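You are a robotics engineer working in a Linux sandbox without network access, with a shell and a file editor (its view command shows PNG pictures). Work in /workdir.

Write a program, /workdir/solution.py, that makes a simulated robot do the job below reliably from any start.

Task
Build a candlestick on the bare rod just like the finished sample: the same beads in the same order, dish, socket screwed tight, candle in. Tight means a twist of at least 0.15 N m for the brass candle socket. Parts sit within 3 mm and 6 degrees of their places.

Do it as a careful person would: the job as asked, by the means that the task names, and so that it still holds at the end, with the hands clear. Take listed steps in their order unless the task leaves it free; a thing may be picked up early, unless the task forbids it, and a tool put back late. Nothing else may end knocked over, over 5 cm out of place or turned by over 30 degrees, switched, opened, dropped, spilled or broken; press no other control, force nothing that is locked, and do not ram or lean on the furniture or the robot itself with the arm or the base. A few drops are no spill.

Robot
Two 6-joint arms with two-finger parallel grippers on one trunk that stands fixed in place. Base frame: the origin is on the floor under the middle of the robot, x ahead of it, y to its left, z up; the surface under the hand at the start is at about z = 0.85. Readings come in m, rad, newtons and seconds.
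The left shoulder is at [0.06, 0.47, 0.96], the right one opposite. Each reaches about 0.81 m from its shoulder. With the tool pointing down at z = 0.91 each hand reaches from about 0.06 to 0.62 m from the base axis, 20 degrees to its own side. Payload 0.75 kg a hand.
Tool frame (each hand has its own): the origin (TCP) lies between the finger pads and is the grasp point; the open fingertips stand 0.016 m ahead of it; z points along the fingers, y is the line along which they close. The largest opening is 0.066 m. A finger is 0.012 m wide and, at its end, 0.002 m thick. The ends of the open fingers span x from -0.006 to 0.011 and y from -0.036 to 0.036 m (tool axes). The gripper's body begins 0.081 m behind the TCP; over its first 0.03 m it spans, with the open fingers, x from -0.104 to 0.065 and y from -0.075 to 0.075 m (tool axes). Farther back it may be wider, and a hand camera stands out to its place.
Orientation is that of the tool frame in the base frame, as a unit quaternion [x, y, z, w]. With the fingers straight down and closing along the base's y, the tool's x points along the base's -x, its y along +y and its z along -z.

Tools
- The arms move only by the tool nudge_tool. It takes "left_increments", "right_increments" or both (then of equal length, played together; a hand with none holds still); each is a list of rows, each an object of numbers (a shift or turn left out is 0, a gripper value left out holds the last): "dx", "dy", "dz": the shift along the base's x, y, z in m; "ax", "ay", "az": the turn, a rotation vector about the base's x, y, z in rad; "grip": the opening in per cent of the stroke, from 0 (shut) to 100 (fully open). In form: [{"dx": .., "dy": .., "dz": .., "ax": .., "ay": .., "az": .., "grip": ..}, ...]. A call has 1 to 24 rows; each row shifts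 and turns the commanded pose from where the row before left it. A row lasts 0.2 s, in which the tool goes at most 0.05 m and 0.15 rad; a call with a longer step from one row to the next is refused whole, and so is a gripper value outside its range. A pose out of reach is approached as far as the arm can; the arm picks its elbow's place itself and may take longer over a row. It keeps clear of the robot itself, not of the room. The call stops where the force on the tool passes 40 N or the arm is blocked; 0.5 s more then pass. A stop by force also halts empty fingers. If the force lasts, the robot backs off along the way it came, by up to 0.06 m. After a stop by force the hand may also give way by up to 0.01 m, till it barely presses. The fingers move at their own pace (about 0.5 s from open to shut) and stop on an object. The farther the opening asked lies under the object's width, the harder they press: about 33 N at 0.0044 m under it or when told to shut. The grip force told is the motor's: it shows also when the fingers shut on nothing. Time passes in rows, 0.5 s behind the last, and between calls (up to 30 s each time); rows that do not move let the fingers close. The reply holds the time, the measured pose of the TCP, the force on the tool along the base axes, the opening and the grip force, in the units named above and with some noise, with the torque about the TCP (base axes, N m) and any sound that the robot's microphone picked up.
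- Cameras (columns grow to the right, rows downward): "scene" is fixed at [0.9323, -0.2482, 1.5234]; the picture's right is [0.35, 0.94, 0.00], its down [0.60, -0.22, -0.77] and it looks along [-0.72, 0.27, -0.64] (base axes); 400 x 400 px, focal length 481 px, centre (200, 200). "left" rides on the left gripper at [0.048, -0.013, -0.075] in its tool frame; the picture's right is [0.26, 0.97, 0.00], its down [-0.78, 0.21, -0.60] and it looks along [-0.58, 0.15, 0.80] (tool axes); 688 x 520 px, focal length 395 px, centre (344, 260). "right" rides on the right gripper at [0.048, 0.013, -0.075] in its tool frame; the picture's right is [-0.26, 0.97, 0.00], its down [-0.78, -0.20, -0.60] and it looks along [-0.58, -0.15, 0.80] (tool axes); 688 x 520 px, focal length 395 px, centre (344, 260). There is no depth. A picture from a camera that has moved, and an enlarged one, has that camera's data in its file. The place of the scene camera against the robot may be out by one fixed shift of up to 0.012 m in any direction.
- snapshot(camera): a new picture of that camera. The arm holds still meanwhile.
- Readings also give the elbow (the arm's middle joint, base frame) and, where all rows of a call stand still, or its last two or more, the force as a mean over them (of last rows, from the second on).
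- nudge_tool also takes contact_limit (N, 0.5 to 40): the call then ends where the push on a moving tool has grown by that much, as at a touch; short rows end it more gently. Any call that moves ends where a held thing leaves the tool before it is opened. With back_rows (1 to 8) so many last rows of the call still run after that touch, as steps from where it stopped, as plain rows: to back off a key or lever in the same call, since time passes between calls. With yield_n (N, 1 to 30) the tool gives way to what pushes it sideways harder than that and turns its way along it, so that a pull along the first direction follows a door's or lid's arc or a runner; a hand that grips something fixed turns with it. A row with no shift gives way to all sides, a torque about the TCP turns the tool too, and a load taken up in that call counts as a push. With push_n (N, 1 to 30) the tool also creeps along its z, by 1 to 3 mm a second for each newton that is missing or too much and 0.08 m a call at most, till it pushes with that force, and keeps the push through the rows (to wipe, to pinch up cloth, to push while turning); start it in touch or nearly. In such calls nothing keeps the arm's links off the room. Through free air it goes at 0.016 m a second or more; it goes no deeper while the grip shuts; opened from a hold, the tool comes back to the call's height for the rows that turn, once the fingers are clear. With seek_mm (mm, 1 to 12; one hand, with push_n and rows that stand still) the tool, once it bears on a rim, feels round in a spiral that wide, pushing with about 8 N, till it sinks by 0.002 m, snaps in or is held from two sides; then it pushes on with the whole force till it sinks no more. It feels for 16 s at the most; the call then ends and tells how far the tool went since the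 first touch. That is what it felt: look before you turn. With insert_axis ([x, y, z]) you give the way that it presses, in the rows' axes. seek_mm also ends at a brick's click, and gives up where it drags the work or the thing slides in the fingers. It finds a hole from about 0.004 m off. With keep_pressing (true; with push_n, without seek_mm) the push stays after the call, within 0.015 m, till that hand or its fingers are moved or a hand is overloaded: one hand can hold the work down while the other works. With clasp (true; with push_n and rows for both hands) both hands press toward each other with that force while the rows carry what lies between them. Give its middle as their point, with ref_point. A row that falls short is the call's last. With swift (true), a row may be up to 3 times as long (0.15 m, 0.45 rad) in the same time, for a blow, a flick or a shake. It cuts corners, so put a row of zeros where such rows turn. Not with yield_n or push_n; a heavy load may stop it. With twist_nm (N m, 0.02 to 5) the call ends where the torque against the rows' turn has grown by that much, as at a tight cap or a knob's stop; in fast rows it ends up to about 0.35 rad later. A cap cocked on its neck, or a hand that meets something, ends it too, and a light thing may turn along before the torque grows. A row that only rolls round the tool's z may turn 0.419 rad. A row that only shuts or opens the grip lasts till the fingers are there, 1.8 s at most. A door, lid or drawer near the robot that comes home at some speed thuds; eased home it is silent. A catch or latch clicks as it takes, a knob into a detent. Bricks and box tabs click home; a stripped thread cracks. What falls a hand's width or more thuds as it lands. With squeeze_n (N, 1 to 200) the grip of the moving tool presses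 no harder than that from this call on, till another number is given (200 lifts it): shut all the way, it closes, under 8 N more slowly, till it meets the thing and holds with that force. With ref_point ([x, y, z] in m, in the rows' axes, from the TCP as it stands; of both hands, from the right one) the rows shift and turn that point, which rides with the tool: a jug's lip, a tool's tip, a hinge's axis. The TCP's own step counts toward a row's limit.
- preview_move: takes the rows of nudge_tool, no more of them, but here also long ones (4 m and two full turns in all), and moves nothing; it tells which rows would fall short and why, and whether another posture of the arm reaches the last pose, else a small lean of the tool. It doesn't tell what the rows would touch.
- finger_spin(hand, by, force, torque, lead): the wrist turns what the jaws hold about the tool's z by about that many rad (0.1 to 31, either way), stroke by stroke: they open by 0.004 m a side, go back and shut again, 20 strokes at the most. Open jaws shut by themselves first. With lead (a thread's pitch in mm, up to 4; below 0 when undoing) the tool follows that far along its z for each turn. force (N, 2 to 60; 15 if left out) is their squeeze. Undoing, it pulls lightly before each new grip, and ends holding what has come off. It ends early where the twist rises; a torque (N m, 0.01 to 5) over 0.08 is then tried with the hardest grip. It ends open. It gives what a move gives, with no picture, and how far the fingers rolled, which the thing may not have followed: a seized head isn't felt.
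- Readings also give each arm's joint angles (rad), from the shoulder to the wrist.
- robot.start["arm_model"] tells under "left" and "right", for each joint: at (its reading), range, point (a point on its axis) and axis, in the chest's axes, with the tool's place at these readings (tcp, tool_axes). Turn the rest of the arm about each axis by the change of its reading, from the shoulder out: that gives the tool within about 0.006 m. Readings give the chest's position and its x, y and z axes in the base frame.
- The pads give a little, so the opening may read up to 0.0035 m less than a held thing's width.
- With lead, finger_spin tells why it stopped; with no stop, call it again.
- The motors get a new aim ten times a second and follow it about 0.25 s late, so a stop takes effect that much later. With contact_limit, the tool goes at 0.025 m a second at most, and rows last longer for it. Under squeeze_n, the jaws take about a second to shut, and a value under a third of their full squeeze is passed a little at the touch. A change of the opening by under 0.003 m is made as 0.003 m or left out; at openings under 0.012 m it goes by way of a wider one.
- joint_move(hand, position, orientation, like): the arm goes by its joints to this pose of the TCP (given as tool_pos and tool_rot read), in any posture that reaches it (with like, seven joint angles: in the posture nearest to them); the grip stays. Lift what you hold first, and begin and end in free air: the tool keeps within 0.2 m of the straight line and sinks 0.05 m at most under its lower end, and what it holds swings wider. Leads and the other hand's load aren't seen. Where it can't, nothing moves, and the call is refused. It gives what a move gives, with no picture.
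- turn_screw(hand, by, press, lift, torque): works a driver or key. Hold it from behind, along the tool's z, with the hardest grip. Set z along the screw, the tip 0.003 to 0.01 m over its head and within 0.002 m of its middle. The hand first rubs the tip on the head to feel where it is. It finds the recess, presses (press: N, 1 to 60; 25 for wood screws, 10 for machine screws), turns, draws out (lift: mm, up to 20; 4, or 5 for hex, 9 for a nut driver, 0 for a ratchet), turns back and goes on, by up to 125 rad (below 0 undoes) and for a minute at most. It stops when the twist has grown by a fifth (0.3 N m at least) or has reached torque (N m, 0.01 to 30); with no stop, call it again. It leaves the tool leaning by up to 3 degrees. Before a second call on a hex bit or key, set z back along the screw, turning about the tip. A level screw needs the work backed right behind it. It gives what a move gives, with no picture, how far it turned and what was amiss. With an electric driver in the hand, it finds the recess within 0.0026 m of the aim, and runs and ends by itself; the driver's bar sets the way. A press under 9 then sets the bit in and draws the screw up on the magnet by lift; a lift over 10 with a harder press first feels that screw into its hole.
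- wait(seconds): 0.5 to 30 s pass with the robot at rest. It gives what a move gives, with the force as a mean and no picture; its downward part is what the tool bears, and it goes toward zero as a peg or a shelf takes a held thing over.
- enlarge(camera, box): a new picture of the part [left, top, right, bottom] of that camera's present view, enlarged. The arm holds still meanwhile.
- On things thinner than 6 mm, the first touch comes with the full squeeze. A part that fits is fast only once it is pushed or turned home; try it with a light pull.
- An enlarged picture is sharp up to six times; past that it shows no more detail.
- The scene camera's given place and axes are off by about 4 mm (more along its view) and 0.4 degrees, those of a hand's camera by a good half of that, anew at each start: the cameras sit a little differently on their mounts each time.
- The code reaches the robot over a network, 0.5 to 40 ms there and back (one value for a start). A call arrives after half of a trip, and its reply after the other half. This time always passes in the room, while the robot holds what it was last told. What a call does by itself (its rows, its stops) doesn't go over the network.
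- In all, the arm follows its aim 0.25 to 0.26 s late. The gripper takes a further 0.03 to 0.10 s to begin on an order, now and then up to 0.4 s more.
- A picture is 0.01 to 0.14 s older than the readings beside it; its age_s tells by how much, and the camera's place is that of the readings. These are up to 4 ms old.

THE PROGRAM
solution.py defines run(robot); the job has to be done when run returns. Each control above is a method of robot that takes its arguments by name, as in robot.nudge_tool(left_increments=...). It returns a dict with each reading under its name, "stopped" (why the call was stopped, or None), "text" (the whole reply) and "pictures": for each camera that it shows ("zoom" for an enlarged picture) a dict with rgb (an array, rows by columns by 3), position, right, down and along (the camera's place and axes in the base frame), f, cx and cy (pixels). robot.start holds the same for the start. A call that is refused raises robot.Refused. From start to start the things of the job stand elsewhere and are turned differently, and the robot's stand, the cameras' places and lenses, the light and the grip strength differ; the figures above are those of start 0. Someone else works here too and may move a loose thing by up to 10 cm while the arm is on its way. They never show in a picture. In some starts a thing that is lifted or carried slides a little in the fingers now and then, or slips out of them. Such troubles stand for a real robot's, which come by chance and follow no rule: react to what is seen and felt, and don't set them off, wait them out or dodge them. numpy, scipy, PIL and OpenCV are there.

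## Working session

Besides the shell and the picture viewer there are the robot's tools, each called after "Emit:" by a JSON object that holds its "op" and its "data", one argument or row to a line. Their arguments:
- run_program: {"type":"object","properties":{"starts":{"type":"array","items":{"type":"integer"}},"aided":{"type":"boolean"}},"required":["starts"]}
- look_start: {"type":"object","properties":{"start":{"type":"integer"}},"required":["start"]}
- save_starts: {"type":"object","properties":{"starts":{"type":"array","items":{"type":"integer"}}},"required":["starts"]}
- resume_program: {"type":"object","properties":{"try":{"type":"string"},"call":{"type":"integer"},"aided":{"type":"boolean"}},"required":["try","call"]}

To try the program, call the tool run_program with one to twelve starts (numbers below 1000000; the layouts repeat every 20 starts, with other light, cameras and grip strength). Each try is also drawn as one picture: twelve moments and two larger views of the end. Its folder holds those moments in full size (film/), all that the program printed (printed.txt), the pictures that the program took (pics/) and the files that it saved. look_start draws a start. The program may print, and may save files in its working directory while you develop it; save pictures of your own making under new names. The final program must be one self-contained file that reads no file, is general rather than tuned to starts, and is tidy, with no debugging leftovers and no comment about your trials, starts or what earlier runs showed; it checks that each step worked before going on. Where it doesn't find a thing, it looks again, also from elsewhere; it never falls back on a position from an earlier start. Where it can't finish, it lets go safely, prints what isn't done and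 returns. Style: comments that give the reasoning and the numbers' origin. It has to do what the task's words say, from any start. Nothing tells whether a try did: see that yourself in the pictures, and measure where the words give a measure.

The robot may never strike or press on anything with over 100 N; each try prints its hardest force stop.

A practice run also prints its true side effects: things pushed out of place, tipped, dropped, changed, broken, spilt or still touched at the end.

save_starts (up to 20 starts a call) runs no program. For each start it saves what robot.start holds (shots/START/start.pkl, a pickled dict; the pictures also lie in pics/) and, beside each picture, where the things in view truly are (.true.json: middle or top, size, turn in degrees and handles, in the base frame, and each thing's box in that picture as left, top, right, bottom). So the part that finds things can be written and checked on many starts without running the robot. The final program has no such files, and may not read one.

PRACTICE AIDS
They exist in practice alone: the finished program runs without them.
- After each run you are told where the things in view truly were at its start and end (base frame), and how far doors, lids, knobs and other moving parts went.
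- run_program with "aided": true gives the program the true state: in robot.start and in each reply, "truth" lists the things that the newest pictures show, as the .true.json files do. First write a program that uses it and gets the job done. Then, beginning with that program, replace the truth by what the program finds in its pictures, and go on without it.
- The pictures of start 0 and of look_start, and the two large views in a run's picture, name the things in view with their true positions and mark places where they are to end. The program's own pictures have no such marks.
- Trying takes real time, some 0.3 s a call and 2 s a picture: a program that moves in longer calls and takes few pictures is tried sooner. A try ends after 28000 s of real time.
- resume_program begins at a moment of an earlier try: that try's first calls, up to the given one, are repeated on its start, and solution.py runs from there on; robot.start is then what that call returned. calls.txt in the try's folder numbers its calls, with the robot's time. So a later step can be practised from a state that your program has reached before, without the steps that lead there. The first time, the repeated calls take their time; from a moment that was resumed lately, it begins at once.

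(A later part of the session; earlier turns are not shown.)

```bash
cd /workdir && cat src/p3_arm.py
```

```text
# ----------------------------------------------------------------------------------------
# The arms: geometry, the errors of their readings, and moving against joint friction.
# ----------------------------------------------------------------------------------------

TIP = 0.016                     # the fingertips stand this far ahead of the TCP
OPEN = 0.066
ROW = ("dx", "dy", "dz", "ax", "ay", "az")
JOINTS = [0, 1, 3, 4, 5, 6]     # of the seven readings, the third is a dummy
# The hands' cameras in the tool's frame: the described places, to a tenth of a millimetre.
CAMERA_PLACE = {"left": np.array([0.0477, -0.0125, -0.0749]), "right": np.array([0.0477, 0.0125, -0.0749])}
# Half the width of each joint's dead band (rad), measured by moving it to and fro.
DEAD_BAND = np.array([2.5, 18, 8, 3, 4, 3]) * 0.001
# How far each joint rests below its command (rad per N m of the arm's own weight), and how
# stiffly it presses (N m per rad); both from commands set against readings.
SAG = np.array([0, 3.3, 1.3, 8, 5, 0]) * 0.001
STIFFNESS = np.array([70, 165, 240, 18, 58, 12])


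def about(axis, a):
    """Rotation matrices about y (1) or z (2), for an array of angles."""
    i, j = (axis + 1) % 3, (axis + 2) % 3
    R = np.zeros(np.shape(a) + (3, 3))
    R[..., axis, axis] = 1
    R[..., i, i] = R[..., j, j] = np.cos(a)
    R[..., j, i] = np.sin(a)
    R[..., i, j] = -np.sin(a)
    return R


def tool_axes(yaw, tilt):
    """Fingers down and closing level, then tipped by `tilt` toward the heading `yaw`."""
    return about(2, yaw) @ about(1, np.pi - np.asarray(tilt))


def wrap(a):
    return (a + np.pi) % (2 * np.pi) - np.pi


def picture_axes(picture):
    return Rotation.from_matrix(np.c_[picture["right"], picture["down"], picture["along"]]).as_matrix()


def finger_bodies(width):
    """Each finger as two convex bodies (tool frame): from its tip to its knee, and on to its root.

    The corners are fitted to the fingers' outlines in the hands' pictures.
    """
    bodies = []
    for side in (-1, 1):
        tip = [(x, y, TIP) for x in (-0.001, 0.0093) for y in (0, 0.002)]
        knee = [(x, y, -0.040) for x in (-0.022, 0.027) for y in (0.002, 0.025)]
        root = [(x, y, z) for y in (0.002, 0.028)
                for x, z in ((-0.027, -0.055), (0.036, -0.046), (0.036, -0.060), (-0.02, -0.081), (0.02, -0.081))]
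        for body in (tip + knee, knee + root):
            bodies.append((np.array(body) + [0, width / 2, 0]) * [1, side, 1])
    return bodies


class Arm:
    """One arm. Its joint angles q are: heading, upper arm's lean, elbow, roll, pitch, roll.

    "Read" poses are those that the motors tell; p and R are the true ones, in the frame in
    which the table is level at TABLE.
    """

    # How large the errors tend to be: joint offsets (6, rad), give under weight (4, rad per
    # N m), the camera's turn (3, rad), the shoulder's shift (3, m), the camera's shift (3, m).
    SPREAD = 0.001 * np.array([20, 8, 12, 40, 20, 40, 0.3, 1.5, 2, 5, 4, 4, 2, 3, 3, 2, 2, 2, 2])

    def __init__(self, robot, name):
        self.robot, self.name, self.other = robot, name, None
        start, model = robot.start, robot.start["arm_model"][name]
        chest = np.array(start["chest position"])
        points = np.array(model["point"])[JOINTS] + chest
        tcp = np.array(model["tcp"]) + chest
        self.shoulder = points[1]
        self.links = np.linalg.norm([points[2] - points[1], points[4] - points[2], tcp - points[4]], axis=1)
        q = self.joints_for(tcp, np.array(model["tool_axes"]).T)[0]
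        self.signs = np.sign(np.sum(self.jacobian(q)[3:].T * np.array(model["axis"])[JOINTS], axis=1))
        self.zero = q - self.signs * np.array(model["at"])[JOINTS]
        self.limits = np.sort(self.zero[:, None] + self.signs[:, None] * np.array(model["range"])[JOINTS])

        picture = start["pictures"][name]
        R = Rotation.from_quat(start[name + "_tool_rot"]).as_matrix()
        self.white = white_of(picture["rgb"])
        self.camera_axes = R.T @ picture_axes(picture)
        # The TCP's reading and the camera's place differ by a fixed bias of a millimetre or so.
        self.bias = start[name + "_tool_pos"] - (picture["position"] - R @ CAMERA_PLACE[name])
        self.errors, self.calibrated = np.zeros(len(self.SPREAD)), False
        self.lead = np.zeros(6)         # where each joint's command lies in its dead band
        self.readings = 1
        self.load = None                # the Thing in the fingers, in the tool's frame
        self.push = 0.0                 # the force with which it is to press down
        self.note(start)
        # The commanded pose can't be read. It follows the rows exactly, and where it began
        # is averaged from the places at which the joints come to rest.
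        self.command, self.rests = self.pose_for(self.q + self.strain(self.q)), 1
        self.open_view = self.view_of(picture)

    # --- geometry

    def chain(self, q):
        """Elbow, wrist, TCP, and the frames after the forearm, its roll, and at the tool."""
        q = np.asarray(q)
        heading = about(2, q[..., 0])
        elbow = self.shoulder + self.links[0] * (heading @ about(1, q[..., 1]))[..., 2]
        forearm = heading @ about(1, q[..., 1] + q[..., 2])
        wrist = elbow + self.links[1] * forearm[..., 2]
        rolled = forearm @ about(2, q[..., 3])
        R = rolled @ about(1, q[..., 4]) @ about(2, q[..., 5])
        return elbow, wrist, wrist + self.links[2] * R[..., 2], forearm, rolled, R

    def pose_for(self, q):
        chain = self.chain(q)
        return chain[2], chain[5]

    def jacobian(self, q):
        elbow, wrist, p, forearm, rolled, R = self.chain(q)
        axes = np.array([UP, forearm[:, 1], forearm[:, 1], forearm[:, 2], rolled[:, 1], R[:, 2]])
        return np.vstack([np.cross(axes, p - [self.shoulder, self.shoulder, elbow, wrist, wrist, wrist]).T, axes.T])

    def joints_for(self, p, R):
        """Joint angles (elbow up) for a pose, and the length by which the arm could still stretch."""
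        a, b, c = self.links
        d = p - c * R[..., 2] - self.shoulder
        far = np.linalg.norm(d, axis=-1)
        heading = np.arctan2(d[..., 1], d[..., 0])
        bend = np.arccos(np.clip((far ** 2 - a * a - b * b) / (2 * a * b), -1, 1))
        lean = np.arccos(d[..., 2] / far) - np.arctan2(b * np.sin(bend), a + b * np.cos(bend))
        W = np.swapaxes(about(2, heading) @ about(1, lean + bend), -1, -2) @ R
        return np.stack([heading, lean, bend, np.arctan2(W[..., 1, 2], W[..., 0, 2]),
                         np.arccos(np.clip(W[..., 2, 2], -1, 1)),
                         np.arctan2(W[..., 2, 1], -W[..., 2, 0])], axis=-1), a + b - far

    def weight(self, q):
        """The torque of the arm's own weight about each joint."""
        elbow, wrist, _, forearm, rolled, R = self.chain(q)
        # The links as point masses (kg), as usual for an arm of this size.
        upper = (0.8, 0.3 * self.shoulder + 0.7 * elbow)
        lower = (0.7, (elbow + wrist) / 2)
        hand = (0.9, wrist + 0.08 * R[..., 2] - 0.015 * R[..., 0])
        torques = [sum(np.sum(np.cross(at - pivot, -9.81 * mass * UP) * axis, -1) for mass, at in masses)
                   for pivot, axis, masses in ((self.shoulder, forearm[..., 1], (upper, lower, hand)),
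                                               (elbow, forearm[..., 1], (lower, hand)),
                                               (wrist, forearm[..., 2], (hand,)),
                                               (wrist, rolled[..., 1], (hand,)))]
        return np.stack([0 * torques[0], *torques, 0 * torques[0]], -1)

    def joint_errors(self, q, errors):
        """True minus read joint angles: a fixed offset, and a give in step with the weight's torque."""
        return errors[:6] + self.weight(q) * np.r_[0, errors[6:10], 0]

    def strain(self, q):
        """How far the commands have to lie off these joint angles to bear the arm and to push."""
        return -SAG * self.weight(q) - self.push * self.jacobian(q)[2] / STIFFNESS

    def true_pose(self, p, R, errors=None):
        """Where the tool truly is when it is read at p, R."""
        errors = self.errors if errors is None else errors
        q = self.joints_for(p, R)[0]
        (p0, R0), (p1, R1) = self.pose_for(q), self.pose_for(q + self.joint_errors(q, errors))
        return p + p1 - p0 + errors[13:16], R1 @ np.swapaxes(R0, -1, -2) @ R

    def read_joints(self, p, R):
        """The joint readings at which the tool is truly at p, R."""
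        true = self.joints_for(p - self.errors[13:16], R)[0]
        return true - self.joint_errors(true - self.joint_errors(true, self.errors), self.errors)

    def camera_pose(self, p, R, errors=None):
        """The camera's true place and axes when the tool is read at p, R."""
        errors = self.errors if errors is None else errors
        p, R = self.true_pose(p, R, errors)
        return p + R @ (CAMERA_PLACE[self.name] + errors[16:]), R @ turn(errors[10:13]) @ self.camera_axes

    # --- readings and pictures

    def note(self, reply):
        n = self.name
        self.q = self.zero + self.signs * np.array(reply[n + "_joint angles"])[JOINTS]
        self.width = reply[n + "_gripper_width"]
        self.force = np.array(reply.get(n + "_mean force", reply[n + "_ft_force"]))  #DEV
        self.twist = reply[n + "_wrist_torque"][2]      # what resists a clockwise turn
        # The joints tell the tool's orientation with less noise than its own reading has,
        # once their zeros have been averaged from many readings.
        p = reply[n + "_tool_pos"] - self.bias
        self.readings += 1
        drift = wrap(self.joints_for(p, Rotation.from_quat(reply[n + "_tool_rot"]).as_matrix())[0] - self.q)
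        self.zero += drift / min(self.readings, 30)
        self.set_read(p, self.pose_for(self.q + drift / min(self.readings, 30))[1])
        return reply

    def set_read(self, p, R):
        self.read = p, R
        self.p, self.R = self.true_pose(p, R)

    def pose(self):
        """The tool's present place, yaw and tilt."""
        yaw = self.facing(self.p, np.arctan2(-self.R[0, 1], self.R[1, 1]))
        return np.r_[self.p, yaw, np.arctan2(self.R[:2, 2] @ [np.cos(yaw), np.sin(yaw)], -self.R[2, 2])]

    def heading(self, places):
        """The direction in which these places lie from the shoulder."""
        return np.arctan2(places[..., 1] - self.shoulder[1], places[..., 0] - self.shoulder[0])

    def facing(self, place, yaw):
        """The same yaw, counted so that the wrist is turned by under half a turn."""
        return self.heading(place) + wrap(yaw - self.heading(place))

    def grip_tilt(self):
        """The tilt at which the load is upright."""
        return np.arctan2(-self.load.axis[0], -self.load.axis[2])

    def view_of(self, picture):
        R = picture_axes(picture) @ self.camera_axes.T
        self.set_read(picture["position"] - R @ CAMERA_PLACE[self.name], R)
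        view = View(picture, self, self.read)
        for body in finger_bodies(self.width):
            view.block(self.p + body @ self.R.T, view.f * 0.009)
        view.keep()
        return view

    def look(self):
        """A picture, once the arm has come to rest: pictures are a little older than readings."""
        self.rest()
        return self.view_of(self.robot.snapshot(camera=self.name)["pictures"][self.name])

    def would_see(self, poses, points):
        """From each pose, which points the camera would see past the open fingers, and how far off."""
        R = tool_axes(poses[:, 3], poses[:, 4])
        local = (points - poses[:, None, :3]) @ R - CAMERA_PLACE[self.name]
        local = local @ self.camera_axes
        pixels = self.open_view.centre + self.open_view.f * local[..., :2] / np.maximum(local[..., 2:], 0.001)
        # 25 px from the fingers and the picture's edge leave room for a part and for errors.
        free = cv2.erode(self.open_view.kept, np.ones((51, 51)), borderValue=0)
        return pick(free, np.clip(pixels, -9, 9000)) > 0.5, np.linalg.norm(local, axis=2)

    def bodies(self):
        """The arm as convex bodies, for what it hides from the other cameras."""
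        boxes = [grid((-0.036, 0.036), (-0.075, 0.075), (-0.081, -0.12)),
                 grid((-0.104, 0.065), (-0.03, 0.03), (-0.07, -0.15))]
        elbow, wrist = self.chain(self.q)[:2]
        cube = grid(*[(-0.035, 0.035)] * 3)
        links = [np.vstack([a + cube, b + cube]) for a, b in ((elbow, wrist), (wrist, (wrist + self.p) / 2))]
        return [self.p + body @ self.R.T for body in finger_bodies(self.width) + boxes] + links

    # --- moving

    def send(self, rows, **options):
        try:
            reply = self.note(self.robot.nudge_tool(**{self.name + "_increments": rows}, **options))
        except self.robot.Refused as refusal:
            raise Setback(str(refusal))
        if reply["stopped"]:            # the robot then takes both measured poses as its commands
            for arm in (self, self.other):
                arm.note(reply)
                arm.command, arm.rests, arm.push, arm.lead = arm.read, 2, 0.0, np.zeros(6)
            raise Setback(reply["stopped"])
        if "out of reach" in reply["text"]:     # that row was the last, and the command lies where the arm got to
            self.command, self.rests, self.lead = self.pose_for(self.q + self.strain(self.q)), 1, np.zeros(6)
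            raise Setback("the arm has fallen short")
        for row in rows:
            step = np.array([row.get(key, 0) for key in ROW])
            self.command = self.command[0] + step[:3], turn(step[3:]) @ self.command[1]

    def steer(self, changes):
        """Takes the joints' commands through these changes from where they are, a row or more each."""
        # With the wrist nearly straight, the command's two rolls may be far from the arm's.
        start = self.joints_for(*(self.command if self.q[4] > 0.2 else self.read))[0]
        p, R = self.pose_for(start + np.vstack([np.zeros(6), changes]))
        rows = []
        for shift, twist in zip(np.diff(p, axis=0), rotvec(R[1:] @ np.swapaxes(R[:-1], 1, 2))):
            n = int(max(np.linalg.norm(shift) / 0.048, np.linalg.norm(twist) / 0.145)) + 1
            rows += [dict(zip(ROW, (np.r_[shift, twist] / n).tolist()))] * n
        for i in range(0, len(rows), 24):
            self.send(rows[i:i + 24])

    def press(self, force):
        """Changes the force with which the tool presses on what it rests on.

        The shoulder does the pushing, once its command has crossed its dead band.
        """
        before, self.push = self.strain(self.q) + self.lead, force
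        self.lead[1] = DEAD_BAND[1]
        self.steer(np.arange(1, 5)[:, None] / 4 * (self.strain(self.q) + self.lead - before))

    def rest(self, seconds=0.5):
        self.note(self.robot.wait(seconds=seconds))

    def grip(self, width, **options):
        self.send([{"grip": float(np.clip(100 * width / OPEN, 0, 100))}], **options)

    def follow(self, changes, least, bound=False):
        """Takes the joints through these changes from their present angles, one row each.

        A joint stays put till its command has crossed its dead band, so the command leads
        by that much, wherever the joint is to go farther than `least`. A `bound` hand goes
        as the thing in its fingers lets it, so its readings tell nothing of the bands.
        """
        start = self.q.copy()
        lead, turning_point, commands = self.lead.copy(), np.zeros(6), [self.lead.copy()]
        for change, ahead in zip(changes, np.vstack([changes[1:], changes[-1:]])):
            way = np.sign(ahead - turning_point) * (np.abs(ahead - turning_point) > least)
            lead = np.where(way != 0, way * DEAD_BAND, lead)
            turning_point = np.where(way != 0, ahead, turning_point)
            commands.append(change + lead)
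        strains = [self.strain(start + change) - self.strain(start) for change in changes]
        self.steer(np.array(commands[1:]) - commands[0] + strains)
        if bound:
            self.lead = lead
            return
        # A joint that slid has its command at the band's edge; one that didn't is short of it.
        moved = self.q - start
        slid = (np.abs(changes).max(axis=0) > 0.03) | (moved * lead > 0.002 * DEAD_BAND)
        short = np.clip(commands[-1] - moved, -0.9 * DEAD_BAND, 0.9 * DEAD_BAND)
        self.lead = np.where(slid, np.sign(lead) * DEAD_BAND, short)
        if slid[1] and slid[2] and np.abs(changes[-1, :5]).max() > 0.1:
            self.rests += 1
            (p, R), count = self.command, min(self.rests, 15)
            p1, R1 = self.pose_for(self.joints_for(*self.read)[0] + self.lead + self.strain(self.q))
            self.command = p + (p1 - p) / count, turn(rotvec(R1 @ R.T) / count) @ R

    def through(self, p, R):
        """Takes the tool through these true poses; a joint isn't troubled for under 0.0015 rad."""
        q = np.unwrap(np.vstack([self.joints_for(*self.read)[0], self.read_joints(p, R)]), axis=0)
        changes = q[1:] - q[0]
        self.follow(changes * (np.abs(changes).max(axis=0) > 0.0015), 0.0015)

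    def straight(self, p, R=None, step=0.02):
        """Moves the tool on a straight line, in rows of about `step`."""
        twist = np.zeros(3) if R is None else rotvec(R @ self.R.T)
        n = int(max(np.linalg.norm(p - self.p) / step, np.linalg.norm(twist) / (5 * step))) + 1
        s = np.arange(1, n + 1)[:, None] / n
        self.through(self.p + s * (p - self.p), turn(s * twist) @ self.R)

    def adjust(self, shift, twist, upright, shoulder=True):
        """A small move, by those joints that make it most surely.

        Taking up a dead band jolts the tool by about a fifth of the band, and a joint's travel
        is good to a sixth, so it can be better to leave a joint alone. `upright` weighs an
        error in height against one to the side; 0.02 rad weigh as much as 1 mm.
        """
        weights = np.array([1, 1, upright, 0.05, 0.05, 0.02])
        J, wanted = self.jacobian(self.q) * weights[:, None], np.r_[shift, twist] * weights
        options_by_cost = []
        for free in itertools.product((0, 1), {0, shoulder}, *[(0, 1)] * 4):
            K = J * free
            change = np.linalg.solve(K.T @ K + np.diag(np.sum(J ** 2, axis=0)) / 400, K.T @ wanted)
            doubt = free * (np.abs(np.sign(change) * DEAD_BAND - self.lead) / 10 + np.abs(change) / 6 + 0.0003)
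            options_by_cost.append((np.sum((J @ change - wanted) ** 2) + np.sum((J * doubt) ** 2), change))
        change = min(options_by_cost, key=lambda option: option[0])[1]
        self.glide(change, np.linalg.norm(shift))

    def glide(self, change, length):
        """Changes the joint angles evenly, at 15 mm a second."""
        n = int(length / 0.003) + 2
        self.follow(np.arange(1, n + 1)[:, None] / n * change, 0.0002)

    def sink(self, distance):
        """Lowers the tool by the shoulder alone. At the rod's height that is nearly straight down."""
        self.glide(-distance / self.jacobian(self.q)[2, 1] * np.eye(6)[1], abs(distance))

    def line_up(self, p, R, near=0.0008, tries=6):
        """Brings the tool to where the shoulder alone will take it down through p."""
        for _ in range(tries):
            arc = self.jacobian(self.q)[:3, 1]
            shift = p - self.p - (p - self.p)[2] * arc / arc[2]
            if flat(shift) < near:
                break
            self.adjust(shift, rotvec(R @ self.R.T), upright=0.25, shoulder=False)

    def settle(self, p, R, near=0.001, height=0.002, level=0.015, tries=5):
        """Corrects what a move has left over, till the tool is this near its aim."""
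        for _ in range(tries):
            shift, twist = p - self.p, rotvec(R @ self.R.T)
            if flat(shift) < near and abs(shift[2]) < height and flat(twist) < level:
                break
            self.adjust(shift, twist, upright=near / height)


def box_around(picture, t, R, points):
    """The box of a camera's view, in its own proportions, that holds these points."""
    size = np.array(picture["rgb"].shape[1::-1], float)
    local = (np.reshape(points, (-1, 3)) - t) @ R
    u = [picture["cx"], picture["cy"]] + picture["f"] * local[:, :2] / np.maximum(local[:, 2:], 0.01)
    half = size / 2 * np.clip((np.ptp(u, axis=0) / size).max(), 1 / 6, 1)      # sharp up to six times
    middle = np.clip((u.min(0) + u.max(0)) / 2, half, size - half)
    return np.r_[middle - half, middle + half].round(1).tolist()
```

```bash
cd /workdir && ls runs | tail -15; ls runs/043_start74 runs/043_start74/pics | head -60; head -c 3000 runs/043_start74/printed.txt
```

```text
042_start62
042_start65
042_start66
043_start66
043_start67
043_start68
043_start69
043_start70
043_start71
043_start72
043_start73
043_start74
043_start75
043_start76
043_start77
runs/043_start74:
calls.txt
film
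film.png
log.pkl
log.txt
pics
printed.txt
solution.py

runs/043_start74/pics:
000_left.json
000_left.png
000_right.json
000_right.png
000_scene.json
000_scene.png
004_scene.json
004_scene.png
005_zoom.json
005_zoom.png
006_scene.json
006_scene.png
007_zoom.json
007_zoom.png
008_scene.json
008_scene.png
009_zoom.json
009_zoom.png
010_zoom.json
010_zoom.png
011_zoom.json
011_zoom.png
012_zoom.json
012_zoom.png
013_zoom.json
013_zoom.png
014_zoom.json
014_zoom.png
015_zoom.json
015_zoom.png
016_zoom.json
016_zoom.png
017_zoom.json
017_zoom.png
018_zoom.json
018_zoom.png
019_zoom.json
019_zoom.png
020_zoom.json
020_zoom.png
021_zoom.json
021_zoom.png
022_zoom.json
022_zoom.png
026_right.json
026_right.png
029_right.json
029_right.png
033_right.json
The teal bead is in place.
The yellow bead is in place.
Setback: things have been moved.
Setback: things have been moved.
The purple bead is in place.
The pink bead is in place.
The black bead is in place.
The orange bead is in place.
Stopped: cannot access local variable 'near' where it is not associated with a value. Not done: green bead, dish, socket, candle.
```

```bash
cd /workdir && cat src/p2_vision.py; cat dev/replay.py; cat dev/k28.py
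```

```text
# ----------------------------------------------------------------------------------------
# Seeing: colour tells what a thing is, its outline fitted to the edges tells where it is.
# ----------------------------------------------------------------------------------------

def white_of(rgb):
    """The table's colour in a picture: the brightest fifth of its pale pixels. A cast tints it by up to 30 %."""
    rgb = rgb.astype(np.float32)
    low, high = rgb.min(2), rgb.max(2)
    plain = (high - low < 0.45 * high) & (high < 253)
    return np.median(rgb[plain & (low >= np.percentile(low[plain], 80))], axis=0)


def within(x, low, high, soft):
    """1 inside a range, falling to 0 over `soft` across each of its ends."""
    return np.clip(np.minimum(x - low, high - x) / soft + 0.5, 0, 1)


def pick(image, pixels):
    """An image's values at fractional pixels (an array of n x m x 2)."""
    pixels = np.asarray(pixels, np.float32)
    return cv2.remap(image, pixels[..., 0], pixels[..., 1], cv2.INTER_LINEAR,
                     borderMode=cv2.BORDER_CONSTANT, borderValue=0)


class View:
    """A picture with its camera; R has the picture's right, down and along as columns."""

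    def __init__(self, picture, camera, read):
        self.camera, self.read = camera, read
        self.t, self.R = camera.camera_pose(*read)
        self.f, self.centre = picture["f"], np.array([picture["cx"], picture["cy"]]) - 0.5
        # The colour cast stays, but each picture has its own exposure. Only a picture that is
        # nearly all table is dimmed, and by under a third, so a darker "white" isn't the table.
        balanced = picture["rgb"] / camera.white
        level = max(0.7, np.percentile(balanced[::3, ::3].min(axis=2), 90))
        self.rgb = cv2.GaussianBlur((balanced / level).astype(np.float32), (0, 0), 0.7)
        self.size = np.array(self.rgb.shape[1::-1])
        self.hsv = cv2.cvtColor(self.rgb, cv2.COLOR_RGB2HSV)
        # Edges are sought in brightness and two colour differences. Colour weighs more,
        # since shadows make edges in brightness alone.
        self.tone = cv2.transform(self.rgb, np.float32([[.33, .33, .33], [1.3, -1.3, 0], [0, 1.3, -1.3]]))
        self.free = np.ones(self.rgb.shape[:2], np.float32)     # 0 where the view is blocked
        self.likeness = {}
        self.keep()

    def keep(self):
        """What is marked as blocked so far stays so."""
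        self.kept = self.free.copy()

    def clear(self):
        self.free[:] = self.kept

    def project(self, points):
        local = (np.asarray(points) - self.t) @ self.R
        return self.centre + self.f * local[..., :2] / np.maximum(local[..., 2:], 0.003)

    def depth(self, point):
        return (point - self.t) @ self.R[:, 2]

    def shows(self, point, margin=0.0):
        u = self.project(point)
        return self.depth(point) > 0.02 and bool(np.all((u > margin) & (u < self.size - margin)))

    def block(self, points, margin=0):
        """Marks the convex body spanned by these points as standing in the way."""
        if self.depth(points).min() < 0.005:
            return
        hull = cv2.convexHull(np.clip(self.project(points), -9000, 9000).astype(np.int32))
        cv2.fillConvexPoly(self.free, hull, 0)
        if margin:
            cv2.polylines(self.free, [hull], True, 0, int(2 * margin) + 1)

    def like(self, kind):
        """How well each pixel's colour suits a kind of thing, from 0 to 1."""
        if kind not in self.likeness:
            hue, sat, val = COLOURS[kind]
            h, s, v = cv2.split(self.hsv)
            p = within(s, sat[0] or -1, sat[1] + (sat[1] == 1), 0.02 + 0.15 * sat[0])
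            p *= within(v, *val, 0.08)
            if hue:
                off = (h - np.mean(hue) + 180) % 360 - 180
                p *= within(np.abs(off), -99, np.ptp(hue) / 2, 2 + 0.1 * np.ptp(hue))
            self.likeness[kind] = p.astype(np.float32)
        return self.likeness[kind]


def circles(profile, centre, axis, count=72):
    """Points on the circles (radius, height) around an axis: circles x count x 3."""
    e, g = across(axis)
    a = np.linspace(0, 2 * np.pi, count, endpoint=False)[:, None]
    profile = np.asarray(profile)
    return centre + profile[:, 1, None, None] * axis + profile[:, 0, None, None] * (np.cos(a) * e + np.sin(a) * g)


def border(view, points, count):
    """Evenly spaced points on the outline of a convex body, and its normals in the picture."""
    u = view.project(points)
    order = cv2.convexHull(u.astype(np.float32), returnPoints=False)[:, 0]
    order = np.r_[order, order[0]]
    sides = np.diff(u[order], axis=0)
    length = np.r_[0, np.cumsum(np.linalg.norm(sides, axis=1))]
    at = (np.arange(count) + 0.5) / count * length[-1]
    i = np.searchsorted(length, at) - 1
    part = ((at - length[i]) / (length[i + 1] - length[i]))[:, None]
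    return points[order[i]] * (1 - part) + points[order[i + 1]] * part, unit(sides[i][:, ::-1] * [1, -1])


OUTLINE, HOLE, CREASE = 0, 1, 2


def model_edges(view, shape, centre, axis, inner):
    """Where a shape should show edges: points in space, normals in the picture, sorts."""
    parts = [border(view, circles(shape.profile, centre, axis).reshape(-1, 3), 110) + (OUTLINE,)]
    for r, z, face, hole in shape.rings if inner else ():
        ring, eye = circles([(r, z)], centre, axis)[0], unit(view.t - centre - z * axis)
        points, normals = border(view, ring, 24 if r < 0.005 else 48)
        if face == 0:                   # on the side: its nearer part shows
            shown = unit(points - centre - z * axis) @ unit(eye - axis * (eye @ axis)) > 0.3
            parts.append((points[shown], normals[shown], CREASE))
        elif face * eye @ axis > 0.15:  # seen from under 9 degrees, a circle is too flat to be told
            parts.append((points, normals, HOLE if hole else CREASE))
    return (np.vstack([p[0] for p in parts]), np.vstack([p[1] for p in parts]),
            np.concatenate([np.full(len(p[0]), p[2]) for p in parts]))


def find_edges(view, kind, pixels, normals, sorts, reach):
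    """For each model point: the offset to the best edge along its normal, and its merit."""
    step = max(0.7, reach / 16)
    n = int(np.ceil(reach / step)) + 5
    t = np.arange(-n, n + 1) * step
    line = pixels[:, None] + t[:, None] * normals[:, None]
    side = normals[:, None, ::-1] * [1.2, -1.2] * step
    tone = (pick(view.tone, line - side) + pick(view.tone, line) + pick(view.tone, line + side)) / 3
    slope = np.gradient(tone, axis=1)
    rise = np.linalg.norm(slope, axis=2) / (0.25 + np.minimum(tone[..., 0], 0.6))
    colour, free = pick(view.like(kind), line), pick(view.free, line)
    k = np.arange(5, 2 * n - 4)
    inside = (colour[:, k - 3] + colour[:, k - 4] + colour[:, k - 5]) / 3
    outside = (colour[:, k + 3] + colour[:, k + 4] + colour[:, k + 5]) / 3
    brighter = slope[:, k, 0] > 0
    anyhow = 0.5 if kind == "dish" else 0.15        # lit from the table, the dish's wall loses its faint colour
    outline = (anyhow + (1 - anyhow) * inside) * (np.where(brighter, 1, 0.3) if kind in GREY else 1 - 0.75 * outside)
    if kind == "socket":                # at a glancing angle brass mirrors whatever is near
        outline = np.maximum(outline, 0.7)
    hole = brighter * within(tone[:, k - 3, 0], -1, 0.3, 0.25)
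    suits = np.select([sorts[:, None] == OUTLINE, sorts[:, None] == HOLE], [outline, hole], 0.6)
    peak = (rise[:, k] >= rise[:, k - 1]) & (rise[:, k] > rise[:, k + 1])
    clear = np.minimum(free[:, k - 3], free[:, k + 3]) > 0.99
    merit = rise[:, k] ** 2 / (rise[:, k] ** 2 + 0.03 ** 2) * rise[:, k] ** 0.25 * 1.5 * suits * peak * clear
    best = np.argmax(merit * np.exp(-1.5 * (t[k] / reach) ** 2), axis=1)
    rows = np.arange(len(best))
    a, b, c = (rise[rows, k[best] + d] for d in (-1, 0, 1))
    offset = t[k[best]] + step * np.clip(0.5 * (a - c) / np.minimum(a - 2 * b + c, -1e-9), -0.5, 0.5)
    return offset, np.minimum(merit[rows, best], 1), clear[:, len(k) // 2]


def edge_slopes(view, points, normals, pivot):
    """How far each edge moves along its normal (px) as the body shifts and turns."""
    local = (points - view.t) @ view.R
    pull = np.c_[normals, -np.sum(normals * local[:, :2], 1) / local[:, 2]] * view.f / local[:, 2:]
    pull = pull @ view.R.T
    return np.c_[pull, np.cross(points - pivot, pull)]


class Fit:
    """A thing's pose as fitted in one view, and how well the picture bears it out."""

    def __init__(self, centre, axis, doubt, support, seen, hole):
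        self.centre, self.axis = centre, axis
        self.doubt = doubt                  # the covariance of its shift and turn, 6 x 6
        self.support = support              # share of the visible outline that has its edge
        self.seen = seen                    # share of the outline that isn't hidden
        self.hole = hole                    # share of the hole's rim that has its edge (1 if hidden)


def fit_edges(view, kind, edges_at, centre, axis, spread, reach):
    """Moves a model till its edges lie on the picture's, in ever narrower searches.

    `spread` is how far the first guess may be off (3 shifts, 3 turns), `reach` the first
    search's width in pixels.
    """
    prior = np.diag(1 / np.asarray(spread, float) ** 2)
    moved = np.zeros(6)
    reaches = [r for r in reach * 0.6 ** np.arange(12) if r > 3.5]
    for reach in reaches[:1] + reaches + [3.5, 3, 3]:
        points, normals, sorts = edges_at(centre, axis, reach)
        offset, merit, seen = find_edges(view, kind, view.project(points), normals, sorts, reach)
        slopes = edge_slopes(view, points, normals, centre)
        change = np.zeros(6)
        for width in np.array([1, 0.5, 0.3, 0.22, 0.22]) * reach:
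            # Neighbouring points err together, so each counts as good to 2 px at best.
            weight = merit / (1 + ((offset - slopes @ change) / width) ** 2) ** 2 / max(2, reach / 3) ** 2
            information = slopes.T @ (slopes * weight[:, None])
            change = np.linalg.solve(information + prior, slopes.T @ (weight * offset) - prior @ moved)
        moved += change
        centre, axis = centre + change[:3], turn(change[3:]) @ axis
    hit = (np.abs(offset - slopes @ change) < 1.6) & (merit > 0.04)
    outline, hole = seen & (sorts == OUTLINE), seen & (sorts == HOLE)
    # What the edges can't tell: the model's size is good to 0.7 %, its shape to 0.1 mm and 5 mrad.
    doubt = np.linalg.inv(information + prior) + np.diag([1e-4 ** 2] * 3 + [0.005 ** 2] * 3)
    doubt[:3, :3] += 0.007 ** 2 * np.outer(centre - view.t, centre - view.t)
    return Fit(centre, axis, doubt, np.sum(hit & outline) / max(outline.sum(), 8),
               outline.sum() / np.sum(sorts == OUTLINE), 1 - np.sum(~hit & hole) / max(hole.sum(), 8))


def fit_part(view, kind, centre, axis=UP, shift=0.01, lean=0.002, reach=0.006):
    """Fits a part near a guessed pose; `shift`, `lean` and `reach` tell how far off that may be."""
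    shape = SHAPES[kind]
    scale = view.f / max(view.depth(centre), 0.03)

    def edges_at(c, a, width):
        return model_edges(view, shape, c, a, inner=width < 0.004 * scale or width < 4)

    spread = np.r_[np.broadcast_to(shift, 3), np.broadcast_to(lean, 3)]
    return fit_edges(view, kind, edges_at, centre, axis, spread, reach * scale)


def match(view, kind, centres, axis=UP, blur=2):
    """How a part suits at each place: its colour inside the outline and just outside, and the
    share of the outline that lies on a contrast within `blur` pixels."""
    shape = SHAPES[kind]
    rays = unit(centres - view.t)
    e = unit(np.cross(rays, axis + [1e-6, 0, 0]))
    a = np.linspace(0, 2 * np.pi, 24, endpoint=False)[:, None]
    ways = np.cos(a) * e[:, None] + np.sin(a) * np.cross(rays, e)[:, None]
    along = ways @ axis
    sideways = ways - along[..., None] * axis
    # The body's farthest point in each of these directions lies on its outline. On a straight
    # side that is an end of it, so the side's middle is taken where it is nearly as far.
    extent = np.linalg.norm(sideways, axis=2)[..., None] * shape.profile[:, 0] + along[..., None] * shape.profile[:, 1]
    farthest = extent > extent.max(axis=2, keepdims=True) - 0.0001
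    r, z = (farthest @ shape.profile / farthest.sum(axis=2, keepdims=True)).transpose(2, 0, 1)
    edge = r[..., None] * unit(sideways) + z[..., None] * axis

    def mean(values, u):
        """Over the points that aren't hidden; more than half hidden counts against it."""
        free = pick(view.free, u)
        return (values * free).sum(axis=1) / np.maximum(free.sum(axis=1), 0.5 * free.shape[1])

    inner, outer, rim = (view.project(centres[:, None] + offsets)
                         for offsets in (np.hstack([0.8 * edge, 0.45 * edge]), edge + 0.005 * ways, edge))
    tone, step = cv2.blur(view.tone, (blur | 1, blur | 1)), 0.8 * blur * unit(outer - rim)
    rise = pick(tone, rim + step) - pick(tone, rim - step)
    size = np.sum(rise ** 2, axis=2) * (rise[..., 0] > 0 if kind in GREY else 1)
    like = view.like(kind)
    return mean(pick(like, inner), inner), mean(pick(like, outer), outer), mean(size / (size + 0.01), rim)


def candidates(view, kind, allowed, count=3, axis=UP):
    """The places on the table that look most like this part, with their scores."""
    shape = SHAPES[kind]
    stride = int(np.clip(view.f / (view.t[2] - TABLE) * 0.0012, 1, 6))
    coloured = cv2.blur(view.like(kind) * view.free, (4 * stride + 1,) * 2) + (kind == "foot")
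    rows, columns = np.nonzero(coloured[::stride, ::stride] > 0.15)
    rays = np.c_[(np.c_[columns, rows] * stride - view.centre) / view.f, np.ones(len(rows))] @ view.R.T
    rays = rays[rays[:, 2] < -0.1]
    centres = view.t + rays * ((shape.rest(axis) - view.t[2]) / rays[:, 2:])
    centres = centres[allowed(centres)]
    centres = centres[::len(centres) // 20000 + 1]
    if not len(centres):
        return []
    inside, outside, contrast = match(view, kind, centres, axis, max(2, stride))
    # A grey thing's shadow has its colour, so there the outline has to tell.
    colour = np.minimum(1, 2 * inside) if kind in GREY else np.clip(inside - 0.7 * outside, 0, 1)
    return peaks(centres, colour * contrast ** (2 if kind in GREY else 0.5), 1.5 * shape.radius, 0.1, count)


def peaks(places, scores, apart, least, count):
    """The best places that lie some way apart, with their scores."""
    found, scores = [], scores.copy()
    while len(found) < count and scores.max() > least:
        best = np.argmax(scores)
        found.append((places[best], float(scores[best])))
        scores[np.linalg.norm(places - places[best], axis=1) < apart] = 0
    return found


def fuse(values, doubts):
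    """The mean of some measurements, each weighted by the inverse of its covariance."""
    weights = np.linalg.inv(doubts)
    return np.linalg.solve(weights.sum(axis=0), np.einsum("nij,nj->i", weights, values))
"""Replays a recorded try through the solution.py saved with it."""
import sys,glob,json,pickle,os,types,copy
import numpy as np,cv2
np.set_printoptions(precision=1,suppress=True,linewidth=220)
class End(BaseException): pass
class Replay:
    class Refused(Exception): pass
    def __init__(s,d,stop=None):
        s.d=d; D=pickle.load(open(d+'/log.pkl','rb')); s.L=D['log']; s.start=D['start']; s.i=0; s.stop=stop
        fs=sorted(glob.glob(d+'/pics/*.png'),key=lambda f:int(os.path.basename(f).split('_')[0]))
        s.fs=[f for f in fs if int(os.path.basename(f).split('_')[0])>0]; s.k=0; s.file=None
    def __getattr__(s,name):
        def g(**k):
            if s.i>=len(s.L) or s.i==s.stop: raise End()
            r=dict(s.L[s.i]); s.i+=1
            if r['call']!=name: print('DIVERGED',s.i,r['call'],name); raise End()
            if name in('snapshot','enlarge'):
                r['pictures']={}
                for c,p in r['pics'].items():
                    s.file=s.fs[s.k]; s.k+=1; assert s.file.endswith(c+'.png'),(s.file,c,s.i)
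                    r['pictures'][c]=dict(p,rgb=cv2.imread(s.file)[...,::-1].copy())
            return r
        return g
def module(d):
    m=types.ModuleType('sol'); sys.modules['sol']=m
    exec(compile(open(d+'/solution.py').read(),d+'/solution.py','exec'),m.__dict__); return m
def play(d,m,stop=None):
    r=Replay(d,stop); rec=m.Rec(r); m.RP=r; m.REC=rec
    job=m.JOB=m.Job(rec)
    try: job.build()
    except End: pass
    except Exception as e: print('EXC',repr(e))
    return job
if __name__=='__main__':
    d='/workdir/runs/'+sys.argv[1]; m=module(d); play(d,m)
    old=open(d+'/log.txt').read().split('\n'); n=0
    for a,b in zip(m.LOG,old):
        if a!=b: print(a);print(b);break
        n+=1
    print(n,len(old),m.RP.i,len(m.RP.L))
exec(open('/workdir/dev/replay.py').read().split("if __name__")[0])
import io,contextlib
d='/workdir/runs/043_start74'; m=module(d)
fp=m.Room.find_part
def f(s,view,kind,**k):
    r=fp(s,view,kind,**k)
    if kind in('green','candle') and k.get('fallen'):
        th=s.things.get(kind); print(kind,m.RP.file,r and (th.centre*1e3,th.axis,th.merit),'dist',r and np.linalg.norm(th.centre-view.t),file=sys.stderr)
        if r and kind=='green' and view.camera is not s.scene:
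            u=view.project(th.centre).astype(int); im=(np.clip(view.rgb,0,1)*255).astype(np.uint8)[max(u[1]-40,0):u[1]+40,max(u[0]-40,0):u[0]+40,::-1]
            im=cv2.resize(im,None,fx=6,fy=6,interpolation=cv2.INTER_CUBIC)
            fit=m.search(view,kind,m.near(th.centre,.05),1,m.UP)[0]; print(fit.support,fit.hole,file=sys.stderr)
            P,N,S=m.model_edges(view,m.BALL,fit.centre,m.UP,True)
            for p in view.project(P): cv2.circle(im,tuple(((p-[max(u[0]-40,0),max(u[1]-40,0)]+.5)*6).astype(int)),1,(0,0,255),-1)
            cv2.imwrite('/tmp/g.png',im)
    if m.RP.i>120: raise End()
    return r
m.Room.find_part=f
with contextlib.redirect_stdout(io.StringIO()): job=play(d,m)
```

View /workdir/runs/043_start74/pics/008_scene.png

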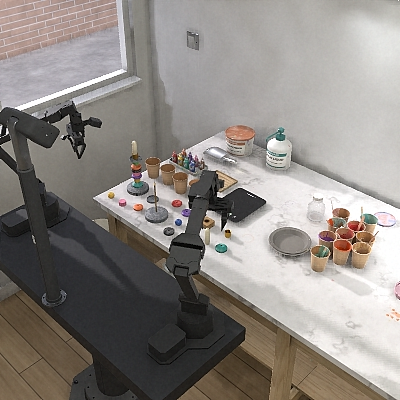

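```bash
cd /workdir && grep -n -v "^   \|^  twist" runs/043_start74/log.txt | cut -c1-170 | head -120
```

```text
1:  find foot [466.2 319.8 862. ] merit 0.98
2:  find foot [387.2 100.3 862. ] merit 0.99
3:  find teal [ 422.4 -256.2  860. ] [  0.   0. 100.] merit 1.00
4:  find green [ 671.8 -576.   863. ] [  0.   0. 100.] merit 0.39
5:  find green [ 695.7 -564.8  863. ] [  0.   0. 100.] merit 0.18
6:  find green [ 671.5 -576.1  863. ] [  0.   0. 100.] merit 0.38
7:  find red [509.7  98.  857.5] [  0.   0. 100.] merit 1.00
8:  find pink [337.2 276.  860.5] [  0.   0. 100.] merit 1.00
9:  find orange [364.7 197.7 860. ] [  0.   0. 100.] merit 1.00
10:  find yellow [335.9 357.4 863. ] [  0.   0. 100.] merit 1.00
11:  find black [346.4 -23.8 856. ] [  0.   0. 100.] merit 1.00
12:  find candle [155.1 156.2 890. ] [  0.   0. 100.] merit 0.33
13:  find candle [177.3 189.7 890. ] [  0.   0. 100.] merit 0.28
14:  find socket [ 500.3 -222.3  865. ] [  0.   0. 100.] merit 1.00
15:  find dish [457.4 205.7 854.1] [  0.   0. 100.] merit 0.94
16:cal right [ 220.  -140.  1080.  1119.6    0. ] miss 0.28 [ 28.2   0.6  -1.6 -75.6  -7.7 -96.5]
17:cal right [ 300.    20.  1060.   415.5  300. ] miss 0.26 [  20.8    4.2   -6.1  -75.2   -7.8 -104.3]
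18:cal right [320.  120.  980.  655.9 600. ] miss 0.25 [  25.7    3.7   -6.6  -75.    -3.7 -100.2]
19:cal right [ 160.  -300.  1060.  1139.5  600. ] miss 0.31 [  24.6    4.5   -6.5  -75.6   -6.1 -101.4]
20:cal right [ 340.  -260.   990.  1343.7  300. ] miss 0.49 [  22.8    4.8   -9.7  -77.2   -9.2 -102.3]
21:cal right [ 320.  -80.  980. 1283.    0.] miss 0.84 [  22.2    3.6   -8.8  -76.5   -8.2 -103.1]
22:cal left [ 240.  220. 1080. -947.    0.] miss 0.37 [ 18.5  -2.5  -5.  -59.8   8.  -31.2]
23:cal left [  260.    360.   1060.  -1203.1   300. ] miss 0.36 [ 18.3   4.3  -4.  -62.5  -4.5 -30.2]
24:cal left [  180.    380.    980.  -1143.9   600. ] miss 0.37 [ 23.7   4.8  -6.  -63.4   0.4 -25.5]
25:cal left [ 280.    60.  1060.  -978.5  600. ] miss 0.4 [ 22.3   4.8  -7.  -63.3   1.2 -27.9]
26:cal left [320. 220. 990. -66. 300.] miss 0.37 [ 22.    4.7  -6.9 -63.1   0.6 -27.7]
27:cal left [ 340.  220.  980. -429.    0.] miss 0.43 [ 21.9   4.6  -8.4 -63.8   1.6 -27.8]
28:  find foot [463.1 297.9 862. ] merit 0.99
29:  find foot [384.3  80.8 862. ] merit 0.97
30:  find green [ 665.1 -592.1  863. ] [  0.   0. 100.] merit 0.26
31:  find green [ 688.3 -581.2  863. ] [  0.   0. 100.] merit 0.18
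32:  find candle [ 402.4 -209.8  890.3] [  0.   0. 100.] merit 0.32
33:  find candle [154.3 137.8 889.8] [  0.   0. 100.] merit 0.34
34:  find candle [171.5 163.5 890.1] [  0.   0. 100.] merit 0.36
35:cups [603.4  47.7] [595.4 333.6] [603.4 236. ] [595.6 146.1]
36:order ['teal', 'yellow', 'purple', 'pink', 'black', 'orange', 'green']
37:  find purple [486.2  -5.7 857.5] [  0.   0. 100.] merit 0.93
38:  find green [ 662.7 -593.1  863. ] [  0.   0. 100.] merit 0.29
39:  find green [ 661.2 -593.9  865.5] [100.   -0.6   0.4] merit 0.29
40:  find green [ 660.7 -594.2  865.5] [86.8 49.7 -0.1] merit 0.24
41:  find green [ 660.4 -594.3  865.5] [46.1 88.7  3. ] merit 0.31
42:  find green [ 661.5 -593.5  865.5] [11.3 98.9 -9.1] merit 0.35
43:  find green [ 659.9 -593.7  865.5] [-59.6  79.9   7.8] merit 0.36
44:  find green [ 660.3 -594.2  865.5] [-85.9  51.2  -0.2] merit 0.29
45:  find green [ 661.2 -594.   865.5] [-100.     1.     0.1] merit 0.31
46:  find green [ 660.7 -594.2  865.5] [-86.9 -49.5   0.1] merit 0.27
47:  find green [ 660.2 -594.4  865.5] [-45.6 -89.   -2.4] merit 0.29
48:  find green [ 661.6 -593.5  865.5] [-11.7 -98.9   8.7] merit 0.36
49:  find green [ 659.7 -593.7  865.5] [ 59.2 -80.3  -6.2] merit 0.27
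50:  find green [ 660.3 -594.2  865.5] [ 85.9 -51.2   0.3] merit 0.30
51:  find green [ 660.9 -594.2  865.4] [89.2 -0.4 45.2] merit 0.32
52:  find green [ 660.7 -594.3  865.4] [77.4 44.2 45.4] merit 0.37
53:  find green [ 662.4 -593.4  865.4] [45.3 78.5 42.3] merit 0.37
54:  find green [ 685.8 -582.2  865.4] [ 5.9 89.6 44. ] merit 0.23
55:  find green [ 662.1 -593.   865.4] [-44.2  79.6  41.3] merit 0.33
56:  find green [ 661.2 -593.9  865.4] [-77.5  43.8  45.6] merit 0.31
57:  find green [ 660.6 -594.3  865.4] [-89.   -0.8  45.7] merit 0.28
58:  find green [ 660.5 -594.3  865.4] [-77.8 -43.   45.8] merit 0.28
59:  find green [ 661.3 -594.   865.4] [-44.5 -77.4  45.1] merit 0.25
60:  find green [ 659.2 -594.8  865.4] [  5.3 -94.4  32.6] merit 0.28
61:  find green [ 660.5 -594.2  865.4] [ 40.1 -83.4  38. ] merit 0.30
62:  find green [ 659.5 -594.6  865.4] [ 77.6 -44.1  45.2] merit 0.31
63:  find green [ 659.2 -594.8  865.3] [60.5 -0.4 79.6] merit 0.30
64:  find green [ 658.4 -595.   865.3] [53.  29.4 79.6] merit 0.33
65:  find green [ 661.  -594.   865.3] [30.  52.5 79.6] merit 0.34
66:  find green [ 661.9 -593.6  865.3] [-0.4 59.1 80.7] merit 0.28
67:  find green [ 660.7 -594.1  865.3] [-30.6  52.8  79.2] merit 0.25
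68:  find green [ 659.7 -594.8  865.3] [-52.3  14.2  84. ] merit 0.25
69:  find green [ 660.2 -594.4  865.3] [-61.5  -0.2  78.8] merit 0.30
70:  find green [ 660.1 -594.5  865.3] [-52.7 -31.9  78.8] merit 0.30
71:  find green [ 661.6 -593.8  865.3] [-30.2 -52.7  79.5] merit 0.24
72:  find green [ 660.8 -594.2  865.3] [  0.5 -60.5  79.7] merit 0.26
73:  find green [ 661.1 -594.   865.3] [ 30.3 -52.1  79.8] merit 0.28
74:  find green [ 658.9 -594.9  865.3] [ 53.  -30.6  79.1] merit 0.24
75:  find green [ 663.3 -592.8  863. ] [  0.   0. 100.] merit 0.29
76:  find green [ 660.3 -594.4  865.5] [100.    1.4  -1.3] merit 0.26
77:  find green [ 660.7 -594.2  865.5] [86.9 49.5 -0.2] merit 0.26
78:  find green [ 659.8 -594.6  865.5] [47.9 87.8  2.3] merit 0.29
79:  find green [ 661.9 -593.3  865.5] [11.7 99.  -8. ] merit 0.37
80:  find green [ 661.1 -593.5  865.5] [-56.8  81.6  10.9] merit 0.30
81:  find green [ 661.  -593.9  865.5] [-86.7  49.8   0.2] merit 0.28
82:  find green [ 660.4 -594.3  865.5] [-100.     0.2    0.2] merit 0.26
83:  find green [ 660.7 -594.2  865.5] [-86.9 -49.5   0.2] merit 0.26
84:  find green [ 659.8 -594.5  865.5] [-47.1 -88.2  -2.9] merit 0.31
85:  find green [ 661.8 -593.3  865.5] [-11.9 -99.    8. ] merit 0.37
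86:  find green [ 661.1 -593.5  865.5] [ 56.9 -81.5 -11.3] merit 0.30
87:  find green [ 660.9 -593.9  865.5] [ 86.7 -49.8  -0.1] merit 0.30
88:  find green [ 660.9 -594.1  865.4] [89.1 -0.2 45.4] merit 0.33
89:  find green [ 660.9 -594.1  865.4] [77.3 44.1 45.6] merit 0.34
90:  find green [ 662.3 -593.3  865.4] [44.7 78.7 42.5] merit 0.35
91:  find green [ 685.7 -582.2  865.4] [ 5.3 89.3 44.7] merit 0.23
92:  find green [ 662.4 -592.8  865.4] [-43.4  80.4  40.6] merit 0.32
93:  find green [ 661.3 -593.8  865.4] [-77.2  44.8  45.2] merit 0.28
94:  find green [ 660.2 -594.4  865.4] [-88.5  -0.6  46.6] merit 0.28
95:  find green [ 660.8 -594.1  865.4] [-77.7 -42.7  46.2] merit 0.25
96:  find green [ 660.1 -594.5  865.4] [-44.3 -77.4  45.2] merit 0.24
97:  find green [ 660.3 -594.3  865.4] [  5.4 -95.1  30.4] merit 0.27
98:  find green [ 658.3 -595.   865.4] [ 40.8 -84.7  33.9] merit 0.26
99:  find green [ 659.5 -594.6  865.4] [ 76.8 -44.8  45.7] merit 0.32
100:  find green [ 660.6 -594.2  865.3] [60.6  0.3 79.5] merit 0.31
101:  find green [ 661.9 -593.6  865.3] [52.  30.6 79.7] merit 0.39
102:  find green [ 661.1 -594.   865.3] [30.2 52.8 79.4] merit 0.40
103:  find green [ 661.9 -593.5  865.3] [-0.4 59.6 80.3] merit 0.27
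104:  find green [ 661.2 -593.8  865.3] [-30.1  53.1  79.2] merit 0.26
105:  find green [ 660.  -594.4  865.3] [-52.5  30.7  79.4] merit 0.26
106:  find green [ 659.4 -594.7  865.3] [-60.8   0.3  79.4] merit 0.29
107:  find green [ 661.  -594.1  865.3] [-53.  -29.5  79.5] merit 0.26
108:  find green [ 660.9 -594.1  865.3] [-29.6 -53.7  79. ] merit 0.24
109:  find green [ 661.1 -594.   865.3] [  0.8 -60.8  79.4] merit 0.26
110:  find green [ 660.  -594.5  865.3] [ 30.3 -52.1  79.8] merit 0.25
111:  find green [ 660.4 -594.3  865.3] [ 52.5 -30.4  79.4] merit 0.26
112:  find green [ 662.5 -593.1  863. ] [  0.   0. 100.] merit 0.26
113:  find green [ 659.7 -594.6  865.5] [100.   -0.5   0.1] merit 0.30
114:  find green [ 659.4 -594.7  865.5] [86.9 49.5  0.1] merit 0.33
115:  find green [ 660.7 -594.2  865.5] [31.7 94.7  4.5] merit 0.27
116:  find green [ 685.3 -583.7  865.5] [-11.3  99.1   7.5] merit 0.15
117:  find green [ 659.4 -594.   865.5] [-60.9  79.    6.7] merit 0.29
118:  find green [ 659.4 -594.5  865.5] [-86.2  50.7  -0.3] merit 0.28
119:  find green [ 659.8 -594.5  865.5] [-100.     0.5    0.5] merit 0.30
120:  find green [ 659.4 -594.7  865.5] [-86.9 -49.5  -0.1] merit 0.33
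```

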